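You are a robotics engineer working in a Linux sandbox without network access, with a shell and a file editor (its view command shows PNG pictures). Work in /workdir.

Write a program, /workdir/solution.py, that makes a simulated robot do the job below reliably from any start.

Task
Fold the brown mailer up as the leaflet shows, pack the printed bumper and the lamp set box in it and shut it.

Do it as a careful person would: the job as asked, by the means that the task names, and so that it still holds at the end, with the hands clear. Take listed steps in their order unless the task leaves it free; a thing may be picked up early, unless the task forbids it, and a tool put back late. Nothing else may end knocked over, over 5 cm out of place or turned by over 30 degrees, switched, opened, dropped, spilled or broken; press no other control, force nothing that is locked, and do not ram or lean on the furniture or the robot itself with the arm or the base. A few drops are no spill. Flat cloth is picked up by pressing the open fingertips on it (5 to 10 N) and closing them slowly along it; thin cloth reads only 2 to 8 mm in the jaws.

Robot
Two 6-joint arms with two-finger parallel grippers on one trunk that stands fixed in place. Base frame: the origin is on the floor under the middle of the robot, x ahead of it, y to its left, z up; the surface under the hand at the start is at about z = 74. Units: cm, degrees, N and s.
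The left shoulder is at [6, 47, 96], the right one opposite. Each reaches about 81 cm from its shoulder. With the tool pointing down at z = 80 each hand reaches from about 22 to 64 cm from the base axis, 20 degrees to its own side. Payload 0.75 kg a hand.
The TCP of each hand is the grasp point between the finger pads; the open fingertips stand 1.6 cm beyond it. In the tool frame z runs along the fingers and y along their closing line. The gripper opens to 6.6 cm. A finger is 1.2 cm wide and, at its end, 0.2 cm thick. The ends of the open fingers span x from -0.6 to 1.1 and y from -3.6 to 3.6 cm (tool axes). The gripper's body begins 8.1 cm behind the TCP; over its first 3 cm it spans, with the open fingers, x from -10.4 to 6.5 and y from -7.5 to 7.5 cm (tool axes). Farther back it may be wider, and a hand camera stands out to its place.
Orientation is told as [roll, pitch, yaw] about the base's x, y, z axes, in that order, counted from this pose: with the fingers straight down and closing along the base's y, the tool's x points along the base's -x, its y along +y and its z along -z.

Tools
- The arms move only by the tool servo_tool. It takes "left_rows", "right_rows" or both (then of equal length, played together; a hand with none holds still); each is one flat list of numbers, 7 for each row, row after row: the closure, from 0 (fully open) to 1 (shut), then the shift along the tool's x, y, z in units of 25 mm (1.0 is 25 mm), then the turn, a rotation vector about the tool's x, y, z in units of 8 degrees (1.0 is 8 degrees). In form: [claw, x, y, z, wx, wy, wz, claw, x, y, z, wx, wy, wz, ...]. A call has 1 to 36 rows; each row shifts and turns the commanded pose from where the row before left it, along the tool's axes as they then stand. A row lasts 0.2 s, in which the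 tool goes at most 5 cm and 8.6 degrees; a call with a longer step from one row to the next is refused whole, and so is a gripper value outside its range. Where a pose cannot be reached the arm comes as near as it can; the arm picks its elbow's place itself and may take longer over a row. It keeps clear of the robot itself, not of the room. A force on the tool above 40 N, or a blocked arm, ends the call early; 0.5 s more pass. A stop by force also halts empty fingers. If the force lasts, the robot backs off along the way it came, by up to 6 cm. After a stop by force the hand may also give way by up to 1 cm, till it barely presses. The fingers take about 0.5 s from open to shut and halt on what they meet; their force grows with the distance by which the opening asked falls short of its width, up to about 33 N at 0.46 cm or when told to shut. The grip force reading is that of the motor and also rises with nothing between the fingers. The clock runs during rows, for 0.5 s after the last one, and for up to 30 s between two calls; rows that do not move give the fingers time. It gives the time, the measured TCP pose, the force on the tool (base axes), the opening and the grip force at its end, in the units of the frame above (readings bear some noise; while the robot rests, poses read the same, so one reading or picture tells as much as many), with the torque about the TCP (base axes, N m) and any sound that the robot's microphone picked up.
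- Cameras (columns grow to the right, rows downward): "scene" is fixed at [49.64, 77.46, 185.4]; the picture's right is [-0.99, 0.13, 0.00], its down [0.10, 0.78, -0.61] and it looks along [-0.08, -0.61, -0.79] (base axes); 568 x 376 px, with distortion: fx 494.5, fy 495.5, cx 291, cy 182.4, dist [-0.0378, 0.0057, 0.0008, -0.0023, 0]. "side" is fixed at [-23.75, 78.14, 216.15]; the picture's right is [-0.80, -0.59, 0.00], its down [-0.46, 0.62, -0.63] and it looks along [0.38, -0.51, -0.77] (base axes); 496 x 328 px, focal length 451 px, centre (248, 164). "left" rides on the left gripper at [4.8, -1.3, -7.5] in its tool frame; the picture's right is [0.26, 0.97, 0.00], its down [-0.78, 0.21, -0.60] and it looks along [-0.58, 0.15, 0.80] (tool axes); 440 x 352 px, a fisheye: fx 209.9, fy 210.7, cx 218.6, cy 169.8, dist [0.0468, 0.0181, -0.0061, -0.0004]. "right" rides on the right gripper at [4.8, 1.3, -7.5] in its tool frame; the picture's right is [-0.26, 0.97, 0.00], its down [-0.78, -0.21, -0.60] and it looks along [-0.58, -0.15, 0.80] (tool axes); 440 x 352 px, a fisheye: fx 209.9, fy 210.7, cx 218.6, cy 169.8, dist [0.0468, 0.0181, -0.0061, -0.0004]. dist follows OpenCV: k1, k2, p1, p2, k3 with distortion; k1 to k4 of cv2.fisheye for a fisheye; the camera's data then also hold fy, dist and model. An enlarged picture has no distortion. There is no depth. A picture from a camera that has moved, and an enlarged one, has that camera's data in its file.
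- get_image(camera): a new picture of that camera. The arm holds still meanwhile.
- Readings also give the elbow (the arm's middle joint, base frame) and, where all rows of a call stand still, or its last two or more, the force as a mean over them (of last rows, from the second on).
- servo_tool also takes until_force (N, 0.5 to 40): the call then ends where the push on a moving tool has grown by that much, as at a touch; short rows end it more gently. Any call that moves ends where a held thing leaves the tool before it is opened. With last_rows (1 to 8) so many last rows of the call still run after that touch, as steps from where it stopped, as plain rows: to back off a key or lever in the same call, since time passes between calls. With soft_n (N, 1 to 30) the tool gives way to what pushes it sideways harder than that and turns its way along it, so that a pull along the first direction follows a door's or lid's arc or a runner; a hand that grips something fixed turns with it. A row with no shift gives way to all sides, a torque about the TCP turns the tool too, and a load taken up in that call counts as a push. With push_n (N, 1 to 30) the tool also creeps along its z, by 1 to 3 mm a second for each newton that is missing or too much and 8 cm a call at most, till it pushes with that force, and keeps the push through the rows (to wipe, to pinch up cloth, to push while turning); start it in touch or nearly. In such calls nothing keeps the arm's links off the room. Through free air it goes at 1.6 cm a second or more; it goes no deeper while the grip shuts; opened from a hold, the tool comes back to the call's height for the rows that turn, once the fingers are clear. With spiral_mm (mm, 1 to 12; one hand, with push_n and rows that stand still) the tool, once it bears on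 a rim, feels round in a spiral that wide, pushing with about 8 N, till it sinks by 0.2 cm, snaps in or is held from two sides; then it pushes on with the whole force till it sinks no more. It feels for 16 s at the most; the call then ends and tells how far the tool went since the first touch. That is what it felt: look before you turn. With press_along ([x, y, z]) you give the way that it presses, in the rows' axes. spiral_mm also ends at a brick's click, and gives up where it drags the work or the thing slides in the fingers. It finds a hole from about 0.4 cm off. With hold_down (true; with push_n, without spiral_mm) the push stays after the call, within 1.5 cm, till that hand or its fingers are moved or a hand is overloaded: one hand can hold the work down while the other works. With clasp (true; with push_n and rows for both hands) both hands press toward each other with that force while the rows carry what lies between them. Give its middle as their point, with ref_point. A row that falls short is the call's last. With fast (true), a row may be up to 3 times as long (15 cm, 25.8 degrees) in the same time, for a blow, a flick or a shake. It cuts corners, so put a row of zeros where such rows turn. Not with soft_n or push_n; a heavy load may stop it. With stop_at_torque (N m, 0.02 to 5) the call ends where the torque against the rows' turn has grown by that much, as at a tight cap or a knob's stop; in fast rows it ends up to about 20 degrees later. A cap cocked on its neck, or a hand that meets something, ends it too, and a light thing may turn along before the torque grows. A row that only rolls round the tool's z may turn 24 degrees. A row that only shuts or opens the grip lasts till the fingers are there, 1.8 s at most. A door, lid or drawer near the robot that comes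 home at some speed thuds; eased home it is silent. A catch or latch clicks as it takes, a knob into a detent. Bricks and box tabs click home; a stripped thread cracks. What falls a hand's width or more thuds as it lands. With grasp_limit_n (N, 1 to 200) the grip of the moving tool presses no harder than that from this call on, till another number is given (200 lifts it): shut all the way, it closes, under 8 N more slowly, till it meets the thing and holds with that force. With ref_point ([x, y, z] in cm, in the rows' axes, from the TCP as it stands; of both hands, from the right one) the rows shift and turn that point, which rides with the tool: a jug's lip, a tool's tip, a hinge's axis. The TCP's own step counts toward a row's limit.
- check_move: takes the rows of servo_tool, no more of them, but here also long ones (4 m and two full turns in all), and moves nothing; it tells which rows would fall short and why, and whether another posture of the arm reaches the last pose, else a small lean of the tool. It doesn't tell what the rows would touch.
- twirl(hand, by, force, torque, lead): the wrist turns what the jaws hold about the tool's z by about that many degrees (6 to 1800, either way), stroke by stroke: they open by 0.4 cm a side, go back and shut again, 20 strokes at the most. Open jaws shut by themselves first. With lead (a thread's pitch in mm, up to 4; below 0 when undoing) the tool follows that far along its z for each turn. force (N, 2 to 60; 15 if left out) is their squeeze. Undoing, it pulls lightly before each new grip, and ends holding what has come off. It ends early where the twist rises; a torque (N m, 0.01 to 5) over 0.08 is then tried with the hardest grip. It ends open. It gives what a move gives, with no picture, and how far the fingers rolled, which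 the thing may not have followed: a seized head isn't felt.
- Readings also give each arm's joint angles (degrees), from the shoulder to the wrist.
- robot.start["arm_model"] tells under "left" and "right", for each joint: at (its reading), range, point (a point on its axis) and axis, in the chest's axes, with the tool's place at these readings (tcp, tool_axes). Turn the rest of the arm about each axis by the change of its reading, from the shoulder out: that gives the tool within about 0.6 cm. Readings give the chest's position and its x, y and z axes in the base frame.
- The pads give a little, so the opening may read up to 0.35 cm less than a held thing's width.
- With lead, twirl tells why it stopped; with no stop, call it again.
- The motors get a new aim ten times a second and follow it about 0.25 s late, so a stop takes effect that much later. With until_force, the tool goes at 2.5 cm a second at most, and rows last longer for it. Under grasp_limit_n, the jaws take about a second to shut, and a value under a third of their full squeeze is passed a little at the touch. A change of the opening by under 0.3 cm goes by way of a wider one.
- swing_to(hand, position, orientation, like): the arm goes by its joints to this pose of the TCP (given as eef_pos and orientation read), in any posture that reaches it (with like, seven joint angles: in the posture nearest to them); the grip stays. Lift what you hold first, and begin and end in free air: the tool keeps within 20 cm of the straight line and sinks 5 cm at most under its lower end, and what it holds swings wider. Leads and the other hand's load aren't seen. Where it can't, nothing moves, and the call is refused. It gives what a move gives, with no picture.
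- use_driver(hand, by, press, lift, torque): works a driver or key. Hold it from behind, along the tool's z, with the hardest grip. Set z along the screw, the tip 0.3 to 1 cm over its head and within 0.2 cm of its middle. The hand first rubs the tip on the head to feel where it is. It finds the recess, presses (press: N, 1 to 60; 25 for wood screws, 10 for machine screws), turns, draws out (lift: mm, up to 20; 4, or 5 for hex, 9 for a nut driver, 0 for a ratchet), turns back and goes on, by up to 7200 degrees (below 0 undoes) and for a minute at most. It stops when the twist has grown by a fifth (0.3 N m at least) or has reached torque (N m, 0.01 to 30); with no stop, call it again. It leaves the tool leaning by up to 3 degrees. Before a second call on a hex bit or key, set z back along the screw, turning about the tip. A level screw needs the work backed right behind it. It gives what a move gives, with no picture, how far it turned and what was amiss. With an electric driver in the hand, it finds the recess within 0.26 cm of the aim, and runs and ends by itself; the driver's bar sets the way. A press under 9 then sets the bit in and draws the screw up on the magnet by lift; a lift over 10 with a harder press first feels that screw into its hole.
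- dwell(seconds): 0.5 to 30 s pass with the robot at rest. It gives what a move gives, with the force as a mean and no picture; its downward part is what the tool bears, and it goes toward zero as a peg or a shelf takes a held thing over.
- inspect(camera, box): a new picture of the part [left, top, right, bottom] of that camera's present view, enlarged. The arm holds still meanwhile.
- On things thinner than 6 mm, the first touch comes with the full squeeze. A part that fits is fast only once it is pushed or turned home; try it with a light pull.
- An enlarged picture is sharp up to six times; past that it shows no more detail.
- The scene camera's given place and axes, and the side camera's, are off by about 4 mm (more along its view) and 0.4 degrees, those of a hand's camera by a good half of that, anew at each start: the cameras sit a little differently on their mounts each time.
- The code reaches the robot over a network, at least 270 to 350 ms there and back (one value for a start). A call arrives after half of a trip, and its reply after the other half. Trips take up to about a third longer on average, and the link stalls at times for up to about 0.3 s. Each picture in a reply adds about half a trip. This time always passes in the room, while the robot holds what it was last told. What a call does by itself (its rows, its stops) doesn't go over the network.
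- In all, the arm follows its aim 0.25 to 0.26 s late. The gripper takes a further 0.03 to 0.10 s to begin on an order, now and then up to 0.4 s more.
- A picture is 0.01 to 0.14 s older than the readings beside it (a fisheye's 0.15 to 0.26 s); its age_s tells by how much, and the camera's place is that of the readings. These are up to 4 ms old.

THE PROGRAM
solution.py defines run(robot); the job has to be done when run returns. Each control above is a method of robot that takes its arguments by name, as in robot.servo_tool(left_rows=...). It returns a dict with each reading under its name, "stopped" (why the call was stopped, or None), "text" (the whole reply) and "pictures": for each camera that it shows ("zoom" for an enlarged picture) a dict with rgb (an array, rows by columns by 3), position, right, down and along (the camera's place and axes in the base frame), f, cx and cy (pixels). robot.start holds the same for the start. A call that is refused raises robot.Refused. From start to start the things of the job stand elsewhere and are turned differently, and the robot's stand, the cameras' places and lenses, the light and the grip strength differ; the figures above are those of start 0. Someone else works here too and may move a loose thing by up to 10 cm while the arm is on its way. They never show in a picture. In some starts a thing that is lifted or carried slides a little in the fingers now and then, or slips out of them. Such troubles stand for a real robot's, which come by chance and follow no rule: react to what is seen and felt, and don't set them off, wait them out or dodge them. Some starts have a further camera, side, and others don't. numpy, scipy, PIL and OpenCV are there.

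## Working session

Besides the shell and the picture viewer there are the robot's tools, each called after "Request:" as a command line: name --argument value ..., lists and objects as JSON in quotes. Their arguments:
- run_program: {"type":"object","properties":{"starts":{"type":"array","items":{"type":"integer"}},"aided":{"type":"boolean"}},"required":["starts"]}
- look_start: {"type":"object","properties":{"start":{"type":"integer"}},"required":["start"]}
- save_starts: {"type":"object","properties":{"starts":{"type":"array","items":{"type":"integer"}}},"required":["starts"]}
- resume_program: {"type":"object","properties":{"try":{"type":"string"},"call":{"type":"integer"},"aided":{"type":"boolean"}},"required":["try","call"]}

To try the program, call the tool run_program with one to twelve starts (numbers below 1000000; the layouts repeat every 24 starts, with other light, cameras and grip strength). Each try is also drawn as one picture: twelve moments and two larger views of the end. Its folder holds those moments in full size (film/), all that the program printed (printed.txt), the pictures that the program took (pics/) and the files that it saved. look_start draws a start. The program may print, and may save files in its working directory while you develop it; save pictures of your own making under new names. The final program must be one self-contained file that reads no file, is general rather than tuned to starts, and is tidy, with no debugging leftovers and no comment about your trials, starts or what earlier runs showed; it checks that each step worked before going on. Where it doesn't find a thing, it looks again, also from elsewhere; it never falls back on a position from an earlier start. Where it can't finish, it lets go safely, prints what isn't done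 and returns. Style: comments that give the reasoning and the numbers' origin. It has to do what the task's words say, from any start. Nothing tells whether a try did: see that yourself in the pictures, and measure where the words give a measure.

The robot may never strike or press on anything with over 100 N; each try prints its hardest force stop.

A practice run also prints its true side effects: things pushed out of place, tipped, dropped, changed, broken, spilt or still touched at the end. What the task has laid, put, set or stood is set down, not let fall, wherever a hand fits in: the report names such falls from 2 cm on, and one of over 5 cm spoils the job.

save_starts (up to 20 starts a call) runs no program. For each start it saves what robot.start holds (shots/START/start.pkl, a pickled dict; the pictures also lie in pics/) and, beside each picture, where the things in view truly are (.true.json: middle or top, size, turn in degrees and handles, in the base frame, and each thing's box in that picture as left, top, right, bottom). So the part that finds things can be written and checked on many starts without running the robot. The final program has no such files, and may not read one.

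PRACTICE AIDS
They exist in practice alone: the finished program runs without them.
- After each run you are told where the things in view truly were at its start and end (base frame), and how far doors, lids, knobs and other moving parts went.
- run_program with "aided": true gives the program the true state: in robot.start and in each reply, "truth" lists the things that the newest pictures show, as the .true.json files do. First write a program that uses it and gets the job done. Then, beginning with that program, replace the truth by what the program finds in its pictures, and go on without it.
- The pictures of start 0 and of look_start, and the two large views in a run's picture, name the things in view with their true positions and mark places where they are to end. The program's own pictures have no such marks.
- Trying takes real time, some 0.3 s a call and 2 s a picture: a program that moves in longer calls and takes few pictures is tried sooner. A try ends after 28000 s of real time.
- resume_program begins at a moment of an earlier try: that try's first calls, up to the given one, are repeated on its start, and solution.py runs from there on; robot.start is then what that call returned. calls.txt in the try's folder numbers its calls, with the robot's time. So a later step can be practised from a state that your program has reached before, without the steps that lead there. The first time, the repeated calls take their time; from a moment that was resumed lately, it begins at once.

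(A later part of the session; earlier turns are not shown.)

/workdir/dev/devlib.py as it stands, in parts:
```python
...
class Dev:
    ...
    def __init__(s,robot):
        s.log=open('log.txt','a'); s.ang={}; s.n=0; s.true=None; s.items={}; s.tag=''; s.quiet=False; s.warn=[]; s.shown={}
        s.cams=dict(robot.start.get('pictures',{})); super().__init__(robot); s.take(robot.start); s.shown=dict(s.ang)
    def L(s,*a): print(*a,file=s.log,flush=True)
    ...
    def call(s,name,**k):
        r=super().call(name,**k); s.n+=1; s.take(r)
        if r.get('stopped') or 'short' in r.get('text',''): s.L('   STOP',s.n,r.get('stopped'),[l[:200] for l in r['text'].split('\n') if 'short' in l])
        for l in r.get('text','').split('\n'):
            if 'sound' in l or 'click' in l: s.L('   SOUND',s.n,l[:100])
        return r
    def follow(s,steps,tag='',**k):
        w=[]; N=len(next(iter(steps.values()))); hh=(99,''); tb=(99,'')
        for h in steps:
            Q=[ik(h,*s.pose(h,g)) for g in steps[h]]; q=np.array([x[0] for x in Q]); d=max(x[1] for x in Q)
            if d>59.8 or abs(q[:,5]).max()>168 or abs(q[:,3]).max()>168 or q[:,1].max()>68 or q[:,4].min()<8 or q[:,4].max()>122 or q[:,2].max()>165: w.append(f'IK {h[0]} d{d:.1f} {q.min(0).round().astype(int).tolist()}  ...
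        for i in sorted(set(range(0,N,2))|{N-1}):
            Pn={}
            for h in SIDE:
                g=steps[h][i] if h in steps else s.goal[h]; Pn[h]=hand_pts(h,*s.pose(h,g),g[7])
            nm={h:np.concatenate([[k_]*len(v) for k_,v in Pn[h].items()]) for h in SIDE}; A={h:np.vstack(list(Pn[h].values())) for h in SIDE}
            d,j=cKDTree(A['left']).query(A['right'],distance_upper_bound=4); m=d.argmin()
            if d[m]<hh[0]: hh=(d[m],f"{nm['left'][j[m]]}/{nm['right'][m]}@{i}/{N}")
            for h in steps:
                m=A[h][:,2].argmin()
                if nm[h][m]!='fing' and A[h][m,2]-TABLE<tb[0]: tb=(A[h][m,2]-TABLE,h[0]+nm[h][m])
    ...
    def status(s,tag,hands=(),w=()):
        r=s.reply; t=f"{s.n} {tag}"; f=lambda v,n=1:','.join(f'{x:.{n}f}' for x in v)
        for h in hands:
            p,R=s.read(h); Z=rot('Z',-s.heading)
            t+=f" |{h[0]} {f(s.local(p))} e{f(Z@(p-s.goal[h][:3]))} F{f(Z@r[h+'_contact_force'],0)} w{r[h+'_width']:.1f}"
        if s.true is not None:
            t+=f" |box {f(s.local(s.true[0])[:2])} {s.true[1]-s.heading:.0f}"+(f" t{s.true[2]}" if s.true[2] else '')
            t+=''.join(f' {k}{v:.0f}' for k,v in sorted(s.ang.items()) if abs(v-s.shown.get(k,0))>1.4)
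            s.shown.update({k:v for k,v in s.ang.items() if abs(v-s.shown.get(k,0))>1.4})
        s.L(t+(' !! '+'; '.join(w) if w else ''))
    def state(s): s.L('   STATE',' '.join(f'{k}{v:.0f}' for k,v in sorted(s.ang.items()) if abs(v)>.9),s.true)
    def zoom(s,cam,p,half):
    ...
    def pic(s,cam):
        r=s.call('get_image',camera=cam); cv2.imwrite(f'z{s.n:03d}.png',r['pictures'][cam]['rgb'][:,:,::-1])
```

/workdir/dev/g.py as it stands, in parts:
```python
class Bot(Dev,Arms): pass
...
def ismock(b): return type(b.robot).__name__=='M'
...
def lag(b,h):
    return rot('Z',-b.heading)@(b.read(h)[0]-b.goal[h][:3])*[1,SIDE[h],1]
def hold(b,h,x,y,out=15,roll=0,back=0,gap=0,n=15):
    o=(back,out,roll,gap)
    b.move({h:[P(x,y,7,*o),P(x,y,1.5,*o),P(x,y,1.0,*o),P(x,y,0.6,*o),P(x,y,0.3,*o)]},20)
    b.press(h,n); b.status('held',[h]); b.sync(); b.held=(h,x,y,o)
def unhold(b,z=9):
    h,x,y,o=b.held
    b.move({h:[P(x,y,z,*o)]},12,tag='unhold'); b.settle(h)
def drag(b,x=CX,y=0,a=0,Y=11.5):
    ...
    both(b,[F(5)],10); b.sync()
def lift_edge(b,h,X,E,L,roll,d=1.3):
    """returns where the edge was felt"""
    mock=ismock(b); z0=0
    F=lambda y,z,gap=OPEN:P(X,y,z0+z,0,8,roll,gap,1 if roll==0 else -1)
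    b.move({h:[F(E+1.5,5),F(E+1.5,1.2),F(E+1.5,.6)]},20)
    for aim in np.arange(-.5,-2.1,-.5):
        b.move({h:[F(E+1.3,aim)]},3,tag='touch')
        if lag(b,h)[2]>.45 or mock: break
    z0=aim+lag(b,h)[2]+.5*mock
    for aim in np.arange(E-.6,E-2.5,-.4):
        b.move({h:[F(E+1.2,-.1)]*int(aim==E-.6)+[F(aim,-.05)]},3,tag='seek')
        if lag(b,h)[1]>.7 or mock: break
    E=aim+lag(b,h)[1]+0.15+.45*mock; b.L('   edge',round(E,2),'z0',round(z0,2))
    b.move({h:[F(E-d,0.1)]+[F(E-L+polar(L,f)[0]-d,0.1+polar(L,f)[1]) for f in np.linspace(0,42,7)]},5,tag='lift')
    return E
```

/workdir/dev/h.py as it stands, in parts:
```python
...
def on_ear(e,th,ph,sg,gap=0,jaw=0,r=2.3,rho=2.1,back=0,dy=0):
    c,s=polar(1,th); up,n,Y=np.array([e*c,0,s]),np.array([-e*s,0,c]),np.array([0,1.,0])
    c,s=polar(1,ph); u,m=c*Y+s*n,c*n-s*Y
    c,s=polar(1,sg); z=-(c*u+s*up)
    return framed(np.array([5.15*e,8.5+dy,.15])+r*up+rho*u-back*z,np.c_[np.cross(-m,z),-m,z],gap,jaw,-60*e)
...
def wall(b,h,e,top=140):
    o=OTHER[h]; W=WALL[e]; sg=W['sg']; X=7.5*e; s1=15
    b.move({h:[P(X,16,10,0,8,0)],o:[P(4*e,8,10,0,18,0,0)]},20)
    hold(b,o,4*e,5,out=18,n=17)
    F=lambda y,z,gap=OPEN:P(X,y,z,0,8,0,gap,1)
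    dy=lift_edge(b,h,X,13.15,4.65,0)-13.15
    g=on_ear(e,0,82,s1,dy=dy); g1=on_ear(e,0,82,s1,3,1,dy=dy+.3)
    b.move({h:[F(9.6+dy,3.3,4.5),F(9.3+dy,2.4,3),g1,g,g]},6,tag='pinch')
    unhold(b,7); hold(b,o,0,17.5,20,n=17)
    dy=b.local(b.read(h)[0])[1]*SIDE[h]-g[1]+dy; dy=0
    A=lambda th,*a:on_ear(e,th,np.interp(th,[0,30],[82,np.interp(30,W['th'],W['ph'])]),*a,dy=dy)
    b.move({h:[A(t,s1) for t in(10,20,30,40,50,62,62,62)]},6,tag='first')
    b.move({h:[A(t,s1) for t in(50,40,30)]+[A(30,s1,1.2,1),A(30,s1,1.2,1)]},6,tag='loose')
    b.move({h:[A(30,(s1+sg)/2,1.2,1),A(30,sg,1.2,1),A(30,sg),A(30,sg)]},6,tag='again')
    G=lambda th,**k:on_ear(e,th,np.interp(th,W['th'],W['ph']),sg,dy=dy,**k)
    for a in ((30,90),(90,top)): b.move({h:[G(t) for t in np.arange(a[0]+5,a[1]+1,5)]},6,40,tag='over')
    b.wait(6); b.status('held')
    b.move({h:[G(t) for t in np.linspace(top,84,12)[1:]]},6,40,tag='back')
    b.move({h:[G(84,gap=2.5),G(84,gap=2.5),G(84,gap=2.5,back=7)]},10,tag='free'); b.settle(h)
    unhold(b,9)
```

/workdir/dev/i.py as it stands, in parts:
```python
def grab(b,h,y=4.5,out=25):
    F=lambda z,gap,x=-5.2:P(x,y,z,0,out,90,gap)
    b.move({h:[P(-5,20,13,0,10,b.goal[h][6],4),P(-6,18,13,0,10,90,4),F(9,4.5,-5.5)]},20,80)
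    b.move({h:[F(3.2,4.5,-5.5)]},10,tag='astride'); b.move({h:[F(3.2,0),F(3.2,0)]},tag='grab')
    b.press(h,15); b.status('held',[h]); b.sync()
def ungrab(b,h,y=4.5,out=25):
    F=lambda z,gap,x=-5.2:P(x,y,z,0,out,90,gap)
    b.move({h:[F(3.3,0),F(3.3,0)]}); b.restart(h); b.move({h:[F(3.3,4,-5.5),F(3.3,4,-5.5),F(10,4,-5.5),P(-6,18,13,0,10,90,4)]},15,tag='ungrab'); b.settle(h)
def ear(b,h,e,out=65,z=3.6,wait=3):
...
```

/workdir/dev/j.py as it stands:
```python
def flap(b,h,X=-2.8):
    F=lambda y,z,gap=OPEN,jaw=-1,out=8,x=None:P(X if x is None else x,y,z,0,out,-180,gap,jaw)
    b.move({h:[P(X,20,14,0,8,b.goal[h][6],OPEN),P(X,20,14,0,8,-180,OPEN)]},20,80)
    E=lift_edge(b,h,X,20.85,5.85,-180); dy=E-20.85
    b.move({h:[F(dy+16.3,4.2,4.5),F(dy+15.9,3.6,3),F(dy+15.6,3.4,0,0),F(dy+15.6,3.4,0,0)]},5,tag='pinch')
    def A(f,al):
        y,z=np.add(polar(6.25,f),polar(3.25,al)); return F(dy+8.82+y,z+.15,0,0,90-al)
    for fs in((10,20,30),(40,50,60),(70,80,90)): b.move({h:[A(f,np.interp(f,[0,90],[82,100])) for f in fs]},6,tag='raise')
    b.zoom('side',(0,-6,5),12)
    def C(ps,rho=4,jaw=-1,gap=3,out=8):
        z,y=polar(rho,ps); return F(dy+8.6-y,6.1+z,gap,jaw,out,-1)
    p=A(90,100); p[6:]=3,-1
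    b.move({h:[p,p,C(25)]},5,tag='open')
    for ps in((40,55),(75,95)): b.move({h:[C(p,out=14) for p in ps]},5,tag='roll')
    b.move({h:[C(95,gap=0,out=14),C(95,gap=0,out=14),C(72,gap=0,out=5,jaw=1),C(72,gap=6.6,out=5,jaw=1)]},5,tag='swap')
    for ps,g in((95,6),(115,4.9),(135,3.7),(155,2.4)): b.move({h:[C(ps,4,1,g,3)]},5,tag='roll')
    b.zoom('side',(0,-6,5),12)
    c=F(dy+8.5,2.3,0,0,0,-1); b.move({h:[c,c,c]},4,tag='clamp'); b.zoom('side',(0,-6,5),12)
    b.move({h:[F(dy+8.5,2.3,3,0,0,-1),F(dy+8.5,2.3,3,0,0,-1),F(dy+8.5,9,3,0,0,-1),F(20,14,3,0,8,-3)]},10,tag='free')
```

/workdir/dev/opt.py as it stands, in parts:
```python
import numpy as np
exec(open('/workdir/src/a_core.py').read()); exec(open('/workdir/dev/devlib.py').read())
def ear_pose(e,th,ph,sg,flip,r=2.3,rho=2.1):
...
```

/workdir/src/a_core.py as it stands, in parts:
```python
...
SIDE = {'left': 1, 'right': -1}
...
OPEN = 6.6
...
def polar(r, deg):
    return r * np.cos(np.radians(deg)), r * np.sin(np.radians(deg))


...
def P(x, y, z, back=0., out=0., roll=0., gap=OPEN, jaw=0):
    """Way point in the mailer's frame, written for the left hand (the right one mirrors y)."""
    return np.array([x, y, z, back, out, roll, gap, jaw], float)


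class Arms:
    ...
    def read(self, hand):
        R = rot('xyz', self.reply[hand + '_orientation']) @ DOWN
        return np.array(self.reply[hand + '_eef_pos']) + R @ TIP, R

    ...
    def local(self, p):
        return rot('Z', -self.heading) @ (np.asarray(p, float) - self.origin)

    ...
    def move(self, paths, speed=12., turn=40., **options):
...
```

View /tmp/a.png

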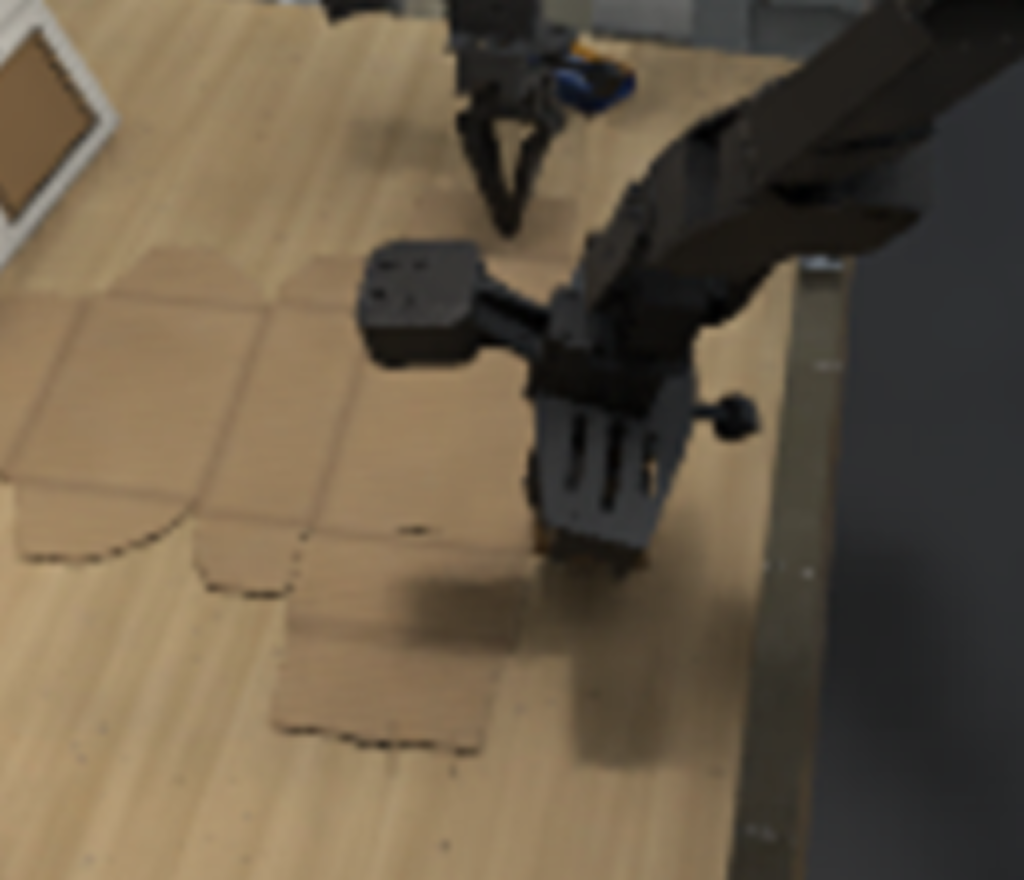

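```bash
cd /workdir
python3 - <<'EOF'
s=open('/workdir/dev/devlib.py').read()
s=s.replace("""        for l in r.get('text','').split('\\n'):
            if 'sound' in l or 'click' in l: s.L('   SOUND',s.n,l[:100])
""","""        for l in r.get('text','').split('\\n'):
            if l and not l.startswith(('clock','left_','right_','chest','stopped','truth')) and l[:25] not in s.seen: s.L('   TEXT',s.n,l[:250]); s.seen|={l[:25]}-{l[:25]*('sound' in l or 'click' in l or 'force' in l)}
""").replace("s.warn=[];","s.warn=[]; s.seen=set(); s.mock=type(robot).__name__=='M';")
s=s.replace("w{r[h+'_width']:.1f}","w{r[h+'_width']:.2f}")
s=s.replace("for i in sorted(set(range(0,N,2))|{N-1}):\n            Pn={}","for i in sorted(set(range(0,N,2 if s.mock else 99))|{N-1}):\n            Pn={}")
s=s.replace("for i in sorted(set(range(0,N,2))|{N-1}):\n                for h in steps:","for i in sorted(set(range(0,N,2 if s.mock else 4))|{N-1}):\n                for h in steps:")
open('/workdir/dev/devlib.py','w').write(s)
s=open('/workdir/dev/g.py').read()
s=s[:s.index('def lift_edge')]+'''def lift_edge(b,h,X,E,L,roll,d=1.2):
    """returns (lifted, where the edge was felt or None)"""
    mock=ismock(b); z0=0
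    F=lambda y,z,gap=OPEN:P(X,y,z0+z,0,8,roll,gap,1 if roll==0 else -1)
    lead=[F(E+1,5),F(E+1.1,1.2),F(E+1.15,.6),F(E+1.2,.2)]
    for aim in np.arange(-.3,-1.6,-.35):
        b.move({h:lead+[F(E+1.25,aim)]},20,tag='touch'); lead=[]
        if lag(b,h)[2]>.25 or mock: break
    z0=aim+lag(b,h)[2]+.3*mock; at=99; behind=0; lead=[F(E+1.2,0)]; felt=None
    for aim in np.arange(E-.7,E-2.8,-.4):
        if not b.move({h:lead+[F(aim,.3*max(0,behind-.2))]},3,tag='seek'): break
        lead=[]; behind=lag(b,h)[1]+1.2*mock
        if (at-aim-behind<.17 and behind>.6) or behind>1.4 or mock: felt=aim+behind; break
        at=aim+behind
    b.L('   edge',felt,'z0',round(z0,2))
    if felt is None: return False,None
    b.move({h:[F(felt-d,0.3)]+[F(felt-L+polar(L,f)[0]-d,0.3+polar(L,f)[1]) for f in np.linspace(0,45,7)]},5,tag='lift')
    return lag(b,h)[1]>.5 or mock,felt+.1-.5*mock
'''
open('/workdir/dev/g.py','w').write(s)
s=open('/workdir/dev/h.py').read()
a=s.index("    b.move({h:[P(X,16,10"); c=s.index("    unhold(b,7); hold")
s=s[:a]+'''    F=lambda y,z,gap=OPEN:P(X,y,z,0,8,0,gap,1); dy=0
    b.move({h:[P(X,16,10,0,8,0)],o:[P(4*e,8,10,0,18,0,0)]},20)
    for k in range(3):
        hold(b,o,4*e,5,out=18,n=17)
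        ok,E=lift_edge(b,h,X,13.15,4.65,0,1.2+.15*k)
        if E is not None: dy=E-13.15
        g=on_ear(e,0,82,s1,dy=dy); g1=on_ear(e,0,82,s1,3,1,dy=dy+.4)
        b.move({h:[F(10.2+dy,2.6,6),F(9.7+dy,2.2,4.5)]},6,tag='under')
        b.move({h:[g1]},6,tag='up'); b.move({h:[g,g]},6,tag='pinch')
        if b.reply[h+'_width']>.08 or ismock(b): break
        b.pic(h); b.move({h:[g1,g1,F(11,7,4)]},10); unhold(b,7)
    else: return False
'''+s[c:]
s=s.replace("    dy=b.local(b.read(h)[0])[1]*SIDE[h]-g[1]+dy; dy=0\n","")
s=s.replace("    unhold(b,9)\n","    unhold(b,9); return True\n")
open('/workdir/dev/h.py','w').write(s)
EOF
cat > dev/r1.py <<'EOF'
def run(robot):
    b=Bot(robot); drag(b,36,1,0); wall(b,'left',-1); b.state()
    b.move({'left':[P(0,18,12,0,10,0,0)]},20)
    wall(b,'left',1); b.state()
    if not ismock(b) and min(b.ang['F'],b.ang['B'])<70: return
    b.move({'left':[P(0,19,10,0,20,0,0)]},15,60)
    grab(b,'right'); ear(b,'left',-1); b.state(); ear(b,'left',1); b.state()
    b.move({'left':[P(-3,20,13,0,10,-90,0)]},15,60)
    ungrab(b,'right')
    grab(b,'left'); ear(b,'right',-1); b.state(); ear(b,'right',1); b.state()
    b.move({'right':[P(0,20,12,0,30,-90,3)]},15,60); b.L('MARK',b.n)
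    flap(b,'right'); b.state(); b.zoom('scene',(0,0,5),14)
EOF
python3 - <<'EOF'
s=open('/workdir/dev/j.py').read()
s=s.replace("    E=lift_edge(b,h,X,20.85,5.85,-180); dy=E-20.85\n","""    for k in range(2):
        ok,E=lift_edge(b,h,X,20.85,5.85,-180,1.2+.15*k)
        if ok: break
    if E is None: return
    dy=E-20.85
""")
open('/workdir/dev/j.py','w').write(s)
EOF
cat dev/j.py | head -12; sh mk.sh dev/g.py dev/h.py dev/i.py dev/j.py dev/r1.py; CX=36 CY=1 python3 dev/mock.py
```

```text
def flap(b,h,X=-2.8):
    F=lambda y,z,gap=OPEN,jaw=-1,out=8,x=None:P(X if x is None else x,y,z,0,out,-180,gap,jaw)
    b.move({h:[P(X,20,14,0,8,b.goal[h][6],OPEN),P(X,20,14,0,8,-180,OPEN)]},20,80)
    for k in range(2):
        ok,E=lift_edge(b,h,X,20.85,5.85,-180,1.2+.15*k)
        if ok: break
    if E is None: return
    dy=E-20.85
    b.move({h:[F(dy+16.3,4.2,4.5),F(dy+15.9,3.6,3),F(dy+15.6,3.4,0,0),F(dy+15.6,3.4,0,0)]},5,tag='pinch')
    def A(f,al):
        y,z=np.add(polar(6.25,f),polar(3.25,al)); return F(dy+8.82+y,z+.15,0,0,90-al)
    for fs in((10,20,30),(40,50,60),(70,80,90)): b.move({h:[A(f,np.interp(f,[0,90],[82,100])) for f in fs]},6,tag='raise')
100 open   HH 1.4 cam/rail@2/6
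102 roll   HH 1.5 cam/rail@3/4
103 swap   HH 1.7 cam/rail@4/9
```

Request:
run_program --starts '[6,31,37,22]' --aided true

```text
start 6: the program ran to its end; ended at 301 s after 131 calls; force stops 1, the hardest at 40 N; side effects: mailer front is still touched; picture: runs/050_start6/film.png
truly, at the start (base frame, cm): brown mailer middle [37.9, 1.3, 74.1], turned -96.0 degrees; printed bumper middle [34.1, 37.4, 74.8], turned 142.0 degrees; brown mailer inside top [38.3, 1.2, 74.3], turned -96.0 degrees; lamp set box middle [33.4, -26.6, 74.9], turned -78.0 degrees; brown mailer right wall top middle [36.3, -13.6, 74.1], turned to -0.0 degrees (shut 90.0, open 0.0); brown mailer right outer wall middle [36.7, -10.4, 74.1], turned to -0.0 degrees (shut 90.0, open 0.0); brown mailer right inner wall middle [36.0, -16.7, 74.1], turned to -0.0 degrees (shut 90.0, open 0.0); brown mailer right front ear middle [28.9, -8.6, 74.1], turned to -0.0 degrees (shut 90.0, open 0.0); brown mailer left front ear middle [31.1, 12.8, 74.1], turned to -0.0 degrees (shut 90.0, open 0.0); brown mailer left wall top middle [39.4, 16.2, 74.1], turned to -0.0 degrees (shut 90.0, open 0.0); brown mailer left outer wall middle [39.1, 13.0, 74.1], turned to -0.0 degrees (shut 90.0, open 0.0); brown mailer left inner wall middle [39.7, 19.3, 74.1], turned to -0.0 degrees (shut 90.0, open 0.0); brown mailer right back ear middle [44.6, -10.2, 74.1], turned to 0.0 degrees (shut 90.0, open 0.0); brown mailer front wall middle [29.9, 2.1, 74.1], turned to 0.0 degrees (shut 90.0, open 0.0); brown mailer left back ear middle [46.9, 11.2, 74.1], turned to 0.0 degrees (shut 90.0, open 0.0); brown mailer back wall middle [45.9, 0.5, 74.1], turned to -0.0 degrees (shut 90.0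, open 0.0)
truly, at the end (base frame, cm): brown mailer middle [38.3, 2.1, 74.2], turned -93.0 degrees; printed bumper middle [34.1, 37.4, 74.8], turned 142.0 degrees; brown mailer inside top [38.7, 2.0, 74.3], turned -93.0 degrees; lamp set box middle [33.4, -26.6, 74.9], turned -78.0 degrees; brown mailer left front ear middle [35.8, 10.6, 76.9], turned to 92.4 degrees (shut 90.0, open 0.0); brown mailer front wall middle [33.1, 2.3, 77.0], turned to 89.1 degrees (shut 90.0, open 0.0); brown mailer left outer wall middle [39.0, 13.8, 74.2], turned to 0.5 degrees (shut 90.0, open 0.0); brown mailer left back ear middle [42.2, 10.0, 77.3], turned to 99.7 degrees (shut 90.0, open 0.0); brown mailer left wall top middle [39.1, 17.0, 74.2], turned to 0.1 degrees (shut 90.0, open 0.0); brown mailer back wall middle [44.0, 1.7, 77.0], turned to 79.4 degrees (shut 90.0, open 0.0); brown mailer right inner wall middle [37.4, -14.9, 76.5], turned to 52.7 degrees (shut 90.0, open 0.0); brown mailer right front ear middle [34.9, -6.2, 76.9], turned to 91.2 degrees (shut 90.0, open 0.0); brown mailer left inner wall middle [39.3, 20.2, 74.2], turned to -0.1 degrees (shut 90.0, open 0.0); brown mailer left lid wing middle [46.0, 11.5, 84.8], turned to 0.3 degrees (shut 90.0, open 0.0); brown mailer right lid wing middle [44.9, -8.1, 84.8], turned to 1.0 degrees (shut 90.0, open 0.0); brown mailer lid middle [45.5, 1.7, 84.8], turned to -0.4 degrees (shut 90.0, open 0.0)
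truly, parts that move: brown mailer right wall top turns from 90 (shut) to 0 (open) degrees: -0 at the start, -1 to 12.6 on the way, 1.2 at the end; brown mailer right outer wall turns from 90 (shut) to 0 (open) degrees: -0 at the start, -6 to 2.9 on the way, 0 at the end; brown mailer right inner wall turns from 90 (shut) to 0 (open) degrees: -0 at the start, -0.2 to 99.6 on the way, 52.7 at the end; brown mailer right front ear turns from 90 (shut) to 0 (open) degrees: -0 at the start, -6.7 to 172 on the way, 91.2 at the end; brown mailer left front ear turns from 90 (shut) to 0 (open) degrees: -0 at the start, -38.2 to 172 on the way, 92.4 at the end; brown mailer left wall top turns from 90 (shut) to 0 (open) degrees: -0 at the start, -0 to 0.4 on the way, 0.1 at the end; brown mailer left outer wall turns from 90 (shut) to 0 (open) degrees: -0 at the start, -0.4 to 0.6 on the way, 0.5 at the end; brown mailer left inner wall turns from 90 (shut) to 0 (open) degrees: -0 at the start, -0.1 to -0 on the way, -0.1 at the end

start 31: the program ran to its end; ended at 309 s after 134 calls; force stops 0; side effects: mailer front is still touched; picture: runs/050_start31/film.png
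truly, at the start (base frame, cm): brown mailer middle [35.4, 0.2, 74.1], turned -77.0 degrees; printed bumper middle [50.4, 33.4, 74.8], turned 136.0 degrees; brown mailer inside top [35.8, 0.2, 74.3], turned -77.0 degrees; lamp set box middle [35.5, -34.4, 74.9], turned -30.0 degrees; brown mailer right front ear middle [30.1, -12.1, 74.1], turned to -0.0 degrees (shut 90.0, open 0.0); brown mailer right outer wall middle [38.1, -11.3, 74.1], turned to -0.0 degrees (shut 90.0, open 0.0); brown mailer right wall top middle [38.8, -14.4, 74.1], turned to -0.0 degrees (shut 90.0, open 0.0); brown mailer right inner wall middle [39.5, -17.5, 74.1], turned to -0.0 degrees (shut 90.0, open 0.0); brown mailer front wall middle [27.6, -1.6, 74.1], turned to 0.0 degrees (shut 90.0, open 0.0); brown mailer right back ear middle [45.6, -8.5, 74.1], turned to 0.0 degrees (shut 90.0, open 0.0); brown mailer left front ear middle [25.3, 8.8, 74.1], turned to -0.0 degrees (shut 90.0, open 0.0); brown mailer left outer wall middle [32.8, 11.6, 74.1], turned to -0.0 degrees (shut 90.0, open 0.0); brown mailer left wall top middle [32.1, 14.8, 74.1], turned to -0.0 degrees (shut 90.0, open 0.0); brown mailer left inner wall middle [31.4, 17.8, 74.1], turned to -0.0 degrees (shut 90.0, open 0.0); brown mailer back wall middle [43.3, 2.0, 74.1], turned to -0.0 degrees (shut 90.0, open 0.0); brown mailer left back ear middle [40.7, 12.4, 74.1], turned to 0.0 degrees (shut 90.0, open 0.0)
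truly, at the end (base frame, cm): brown mailer middle [42.7, 5.3, 74.2], turned -83.0 degrees; printed bumper middle [50.4, 33.4, 74.8], turned 136.0 degrees; brown mailer inside top [43.1, 5.3, 74.3], turned -83.0 degrees; lamp set box middle [35.5, -34.4, 74.9], turned -30.0 degrees; brown mailer front wall middle [37.5, 4.6, 77.0], turned to 89.6 degrees (shut 90.0, open 0.0); brown mailer left front ear middle [38.1, 14.6, 76.9], turned to 53.6 degrees (shut 90.0, open 0.0); brown mailer left outer wall middle [41.2, 16.9, 74.2], turned to 0.2 degrees (shut 90.0, open 0.0); brown mailer back wall middle [48.3, 6.0, 77.0], turned to 78.8 degrees (shut 90.0, open 0.0); brown mailer left wall top middle [40.8, 20.1, 74.2], turned to 0.3 degrees (shut 90.0, open 0.0); brown mailer left back ear middle [46.8, 16.6, 76.9], turned to 5.7 degrees (shut 90.0, open 0.0); brown mailer lid middle [49.8, 6.2, 84.7], turned to 0.0 degrees (shut 90.0, open 0.0); brown mailer left lid wing middle [48.6, 15.9, 84.8], turned to 0.2 degrees (shut 90.0, open 0.0); brown mailer left inner wall middle [40.4, 23.3, 74.2], turned to 0.1 degrees (shut 90.0, open 0.0); brown mailer right inner wall middle [44.8, -11.6, 76.4], turned to 50.9 degrees (shut 90.0, open 0.0); brown mailer right front ear middle [39.2, -6.0, 76.9], turned to 8.4 degrees (shut 90.0, open 0.0); brown mailer right wall top middle [44.5, -9.6, 74.2], turned to 1.2 degrees (shut 90.0, open 0.0)
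truly, parts that move: brown mailer right front ear turns from 90 (shut) to 0 (open) degrees: -0 at the start, -6.3 to 42.2 on the way, 8.4 at the end; brown mailer right outer wall turns from 90 (shut) to 0 (open) degrees: -0 at the start, -3.2 to 2.3 on the way, 0 at the end; brown mailer right wall top turns from 90 (shut) to 0 (open) degrees: -0 at the start, -0.6 to 12.1 on the way, 1.2 at the end; brown mailer right inner wall turns from 90 (shut) to 0 (open) degrees: -0 at the start, -0 to 97.1 on the way, 50.9 at the end; brown mailer front wall turns from 90 (shut) to 0 (open) degrees: 0 at the start, 0 to 139.2 on the way, 89.6 at the end; brown mailer right back ear turns from 90 (shut) to 0 (open) degrees: 0 at the start, -5.7 to 8.6 on the way, 1.4 at the end; brown mailer left front ear turns from 90 (shut) to 0 (open) degrees: -0 at the start, -44.3 to 97.2 on the way, 53.6 at the end; brown mailer left outer wall turns from 90 (shut) to 0 (open) degrees: -0 at the start, -0.2 to 0.7 on the way, 0.2 at the end

start 37: the program ran to its end; ended at 283 s after 120 calls; force stops 2, the hardest at 40 N; side effects: mailer front is still touched; picture: runs/050_start37/film.png
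truly, at the start (base frame, cm): brown mailer middle [32.1, 2.6, 74.1], turned -110.0 degrees; printed bumper middle [33.8, 30.9, 74.8], turned 129.0 degrees; brown mailer inside top [32.5, 2.5, 74.3], turned -110.0 degrees; lamp set box middle [36.5, -24.6, 74.9], turned 167.0 degrees; brown mailer left inner wall middle [38.3, 19.7, 74.1], turned to -0.0 degrees (shut 90.0, open 0.0); brown mailer left wall top middle [37.2, 16.7, 74.1], turned to -0.0 degrees (shut 90.0, open 0.0); brown mailer left outer wall middle [36.1, 13.7, 74.1], turned to -0.0 degrees (shut 90.0, open 0.0); brown mailer left back ear middle [43.2, 10.0, 74.1], turned to 0.0 degrees (shut 90.0, open 0.0); brown mailer left front ear middle [28.3, 15.4, 74.1], turned to -0.0 degrees (shut 90.0, open 0.0); brown mailer right back ear middle [35.9, -10.2, 74.1], turned to 0.0 degrees (shut 90.0, open 0.0); brown mailer right outer wall middle [28.1, -8.4, 74.1], turned to -0.0 degrees (shut 90.0, open 0.0); brown mailer right wall top middle [27.0, -11.5, 74.1], turned to -0.0 degrees (shut 90.0, open 0.0); brown mailer left lid wing middle [50.5, 6.4, 74.1], turned to 0.0 degrees (shut 90.0, open 0.0); brown mailer right inner wall middle [25.9, -14.4, 74.1], turned to -0.0 degrees (shut 90.0, open 0.0); brown mailer right lid wing middle [43.8, -12.0, 74.1], turned to 0.0 degrees (shut 90.0, open 0.0); brown mailer back wall middle [39.7, -0.1, 74.1], turned to -0.0 degrees (shut 90.0, open 0.0)
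truly, at the end (base frame, cm): brown mailer middle [38.7, 3.5, 75.4], turned -102.0 degrees; printed bumper middle [33.8, 30.9, 74.8], turned 129.0 degrees; brown mailer inside top [39.1, 3.4, 75.5], turned -102.0 degrees; lamp set box middle [36.5, -24.6, 74.9], turned 167.0 degrees; brown mailer left front ear middle [37.4, 12.3, 77.5], turned to 100.4 degrees (shut 90.0, open 0.0); brown mailer front wall middle [33.5, 4.9, 78.3], turned to 84.3 degrees (shut 90.0, open 0.0); brown mailer left outer wall middle [41.2, 14.9, 74.3], turned to 4.8 degrees (shut 90.0, open 0.0); brown mailer left back ear middle [44.3, 10.9, 77.7], turned to 99.9 degrees (shut 90.0, open 0.0); brown mailer left wall top middle [41.9, 18.0, 74.2], turned to 1.3 degrees (shut 90.0, open 0.0); brown mailer back wall middle [44.6, 2.5, 78.1], turned to 73.8 degrees (shut 90.0, open 0.0); brown mailer right inner wall middle [35.4, -11.7, 79.9], turned to 17.3 degrees (shut 90.0, open 0.0); brown mailer left inner wall middle [42.6, 21.1, 74.3], turned to 1.0 degrees (shut 90.0, open 0.0); brown mailer right front ear middle [31.2, -5.5, 79.4], turned to -1.0 degrees (shut 90.0, open 0.0); brown mailer right wall top middle [35.6, -10.9, 76.9], turned to 59.2 degrees (shut 90.0, open 0.0); brown mailer lid middle [47.1, 2.8, 85.5], turned to -0.3 degrees (shut 90.0, open 0.0); brown mailer left lid wing middle [49.2, 12.3, 84.5], turned to 1.3 degrees (shut 90.0, open 0.0)
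truly, parts that move: brown mailer left inner wall turns from 90 (shut) to 0 (open) degrees: -0 at the start, -0 to 1.1 on the way, 1 at the end; brown mailer left wall top turns from 90 (shut) to 0 (open) degrees: -0 at the start, -0 to 1.3 on the way, 1.3 at the end; brown mailer left outer wall turns from 90 (shut) to 0 (open) degrees: -0 at the start, -5.7 to 7.9 on the way, 4.8 at the end; brown mailer left back ear turns from 90 (shut) to 0 (open) degrees: 0 at the start, -57.3 to 172 on the way, 99.9 at the end; brown mailer left front ear turns from 90 (shut) to 0 (open) degrees: -0 at the start, -35.8 to 172 on the way, 100.4 at the end; brown mailer right back ear turns from 90 (shut) to 0 (open) degrees: 0 at the start, -2.2 to 1.4 on the way, -1.1 at the end; brown mailer right outer wall turns from 90 (shut) to 0 (open) degrees: -0 at the start, -28.6 to 2.8 on the way, -4.5 at the end; brown mailer right wall top turns from 90 (shut) to 0 (open) degrees: -0 at the start, -0.6 to 105 on the way, 59.2 at the end

start 22: the program ran to its end; ended at 285 s after 120 calls; force stops 3, the hardest at 45 N; side effects: mailer front is still touched; picture: runs/050_start22/film.png
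truly, at the start (base frame, cm): brown mailer middle [36.4, -5.0, 74.1], turned -85.0 degrees; printed bumper middle [44.6, 24.8, 74.8], turned -161.0 degrees; brown mailer inside top [36.8, -5.0, 74.3], turned -85.0 degrees; lamp set box middle [45.7, -35.9, 74.9], turned 173.0 degrees; brown mailer left wall top middle [35.1, 9.9, 74.1], turned to -0.0 degrees (shut 90.0, open 0.0); brown mailer left outer wall middle [35.4, 6.7, 74.1], turned to -0.0 degrees (shut 90.0, open 0.0); brown mailer left inner wall middle [34.8, 13.1, 74.1], turned to -0.0 degrees (shut 90.0, open 0.0); brown mailer left front ear middle [27.6, 5.0, 74.1], turned to -0.0 degrees (shut 90.0, open 0.0); brown mailer left back ear middle [43.4, 6.4, 74.1], turned to 0.0 degrees (shut 90.0, open 0.0); brown mailer front wall middle [28.4, -5.7, 74.1], turned to 0.0 degrees (shut 90.0, open 0.0); brown mailer back wall middle [44.5, -4.3, 74.1], turned to -0.0 degrees (shut 90.0, open 0.0); brown mailer left lid wing middle [51.5, 6.2, 74.1], turned to 0.0 degrees (shut 90.0, open 0.0); brown mailer right front ear middle [29.5, -16.4, 74.1], turned to -0.0 degrees (shut 90.0, open 0.0); brown mailer right outer wall middle [37.4, -16.7, 74.1], turned to -0.0 degrees (shut 90.0, open 0.0); brown mailer right wall top middle [37.7, -19.9, 74.1], turned to -0.0 degrees (shut 90.0, open 0.0); brown mailer lid middle [52.3, -3.6, 74.1], turned to -0.0 degrees (shut 90.0, open 0.0)
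truly, at the end (base frame, cm): brown mailer middle [38.0, 0.6, 75.2], turned -80.0 degrees; printed bumper middle [44.6, 25.0, 74.9], turned -162.0 degrees; brown mailer inside top [38.4, 0.7, 75.3], turned -80.0 degrees; lamp set box middle [45.7, -35.9, 74.9], turned 173.0 degrees; brown mailer left front ear middle [30.9, 10.4, 77.8], turned to -1.8 degrees (shut 90.0, open 0.0); brown mailer front wall middle [32.8, -0.1, 78.5], turned to 83.4 degrees (shut 90.0, open 0.0); brown mailer left outer wall middle [36.0, 12.2, 74.6], turned to 1.3 degrees (shut 90.0, open 0.0); brown mailer left wall top middle [35.5, 15.3, 74.5], turned to 1.3 degrees (shut 90.0, open 0.0); brown mailer right inner wall middle [40.9, -14.3, 79.4], turned to 38.8 degrees (shut 90.0, open 0.0); brown mailer back wall middle [44.4, 1.8, 77.4], turned to 66.1 degrees (shut 90.0, open 0.0); brown mailer left back ear middle [42.9, 12.4, 76.5], turned to -10.5 degrees (shut 90.0, open 0.0); brown mailer left inner wall middle [35.0, 18.4, 74.6], turned to 1.2 degrees (shut 90.0, open 0.0); brown mailer right front ear middle [35.3, -10.5, 79.0], turned to 16.8 degrees (shut 90.0, open 0.0); brown mailer right wall top middle [40.6, -14.0, 76.4], turned to 45.0 degrees (shut 90.0, open 0.0); brown mailer left lid wing middle [46.4, 12.5, 83.8], turned to 0.1 degrees (shut 90.0, open 0.0); brown mailer right outer wall middle [40.0, -11.0, 75.9], turned to 0.8 degrees (shut 90.0, open 0.0)
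truly, parts that move: brown mailer left wall top turns from 90 (shut) to 0 (open) degrees: -0 at the start, -0 to 4.6 on the way, 1.3 at the end; brown mailer left outer wall turns from 90 (shut) to 0 (open) degrees: -0 at the start, -0.1 to 3.1 on the way, 1.3 at the end; brown mailer left inner wall turns from 90 (shut) to 0 (open) degrees: -0 at the start, -0 to 1.2 on the way, 1.2 at the end; brown mailer left front ear turns from 90 (shut) to 0 (open) degrees: -0 at the start, -42.3 to 101.7 on the way, -1.8 at the end; brown mailer left back ear turns from 90 (shut) to 0 (open) degrees: 0 at the start, -59.2 to 84.8 on the way, -10.5 at the end; brown mailer front wall turns from 90 (shut) to 0 (open) degrees: 0 at the start, -0.1 to 136.6 on the way, 83.4 at the end; brown mailer back wall turns from 90 (shut) to 0 (open) degrees: -0 at the start, -0 to 134.3 on the way, 66.1 at the end; brown mailer left lid wing turns from 90 (shut) to 0 (open) degrees: 0 at the start, 0 to 0.2 on the way, 0.1 at the end
```

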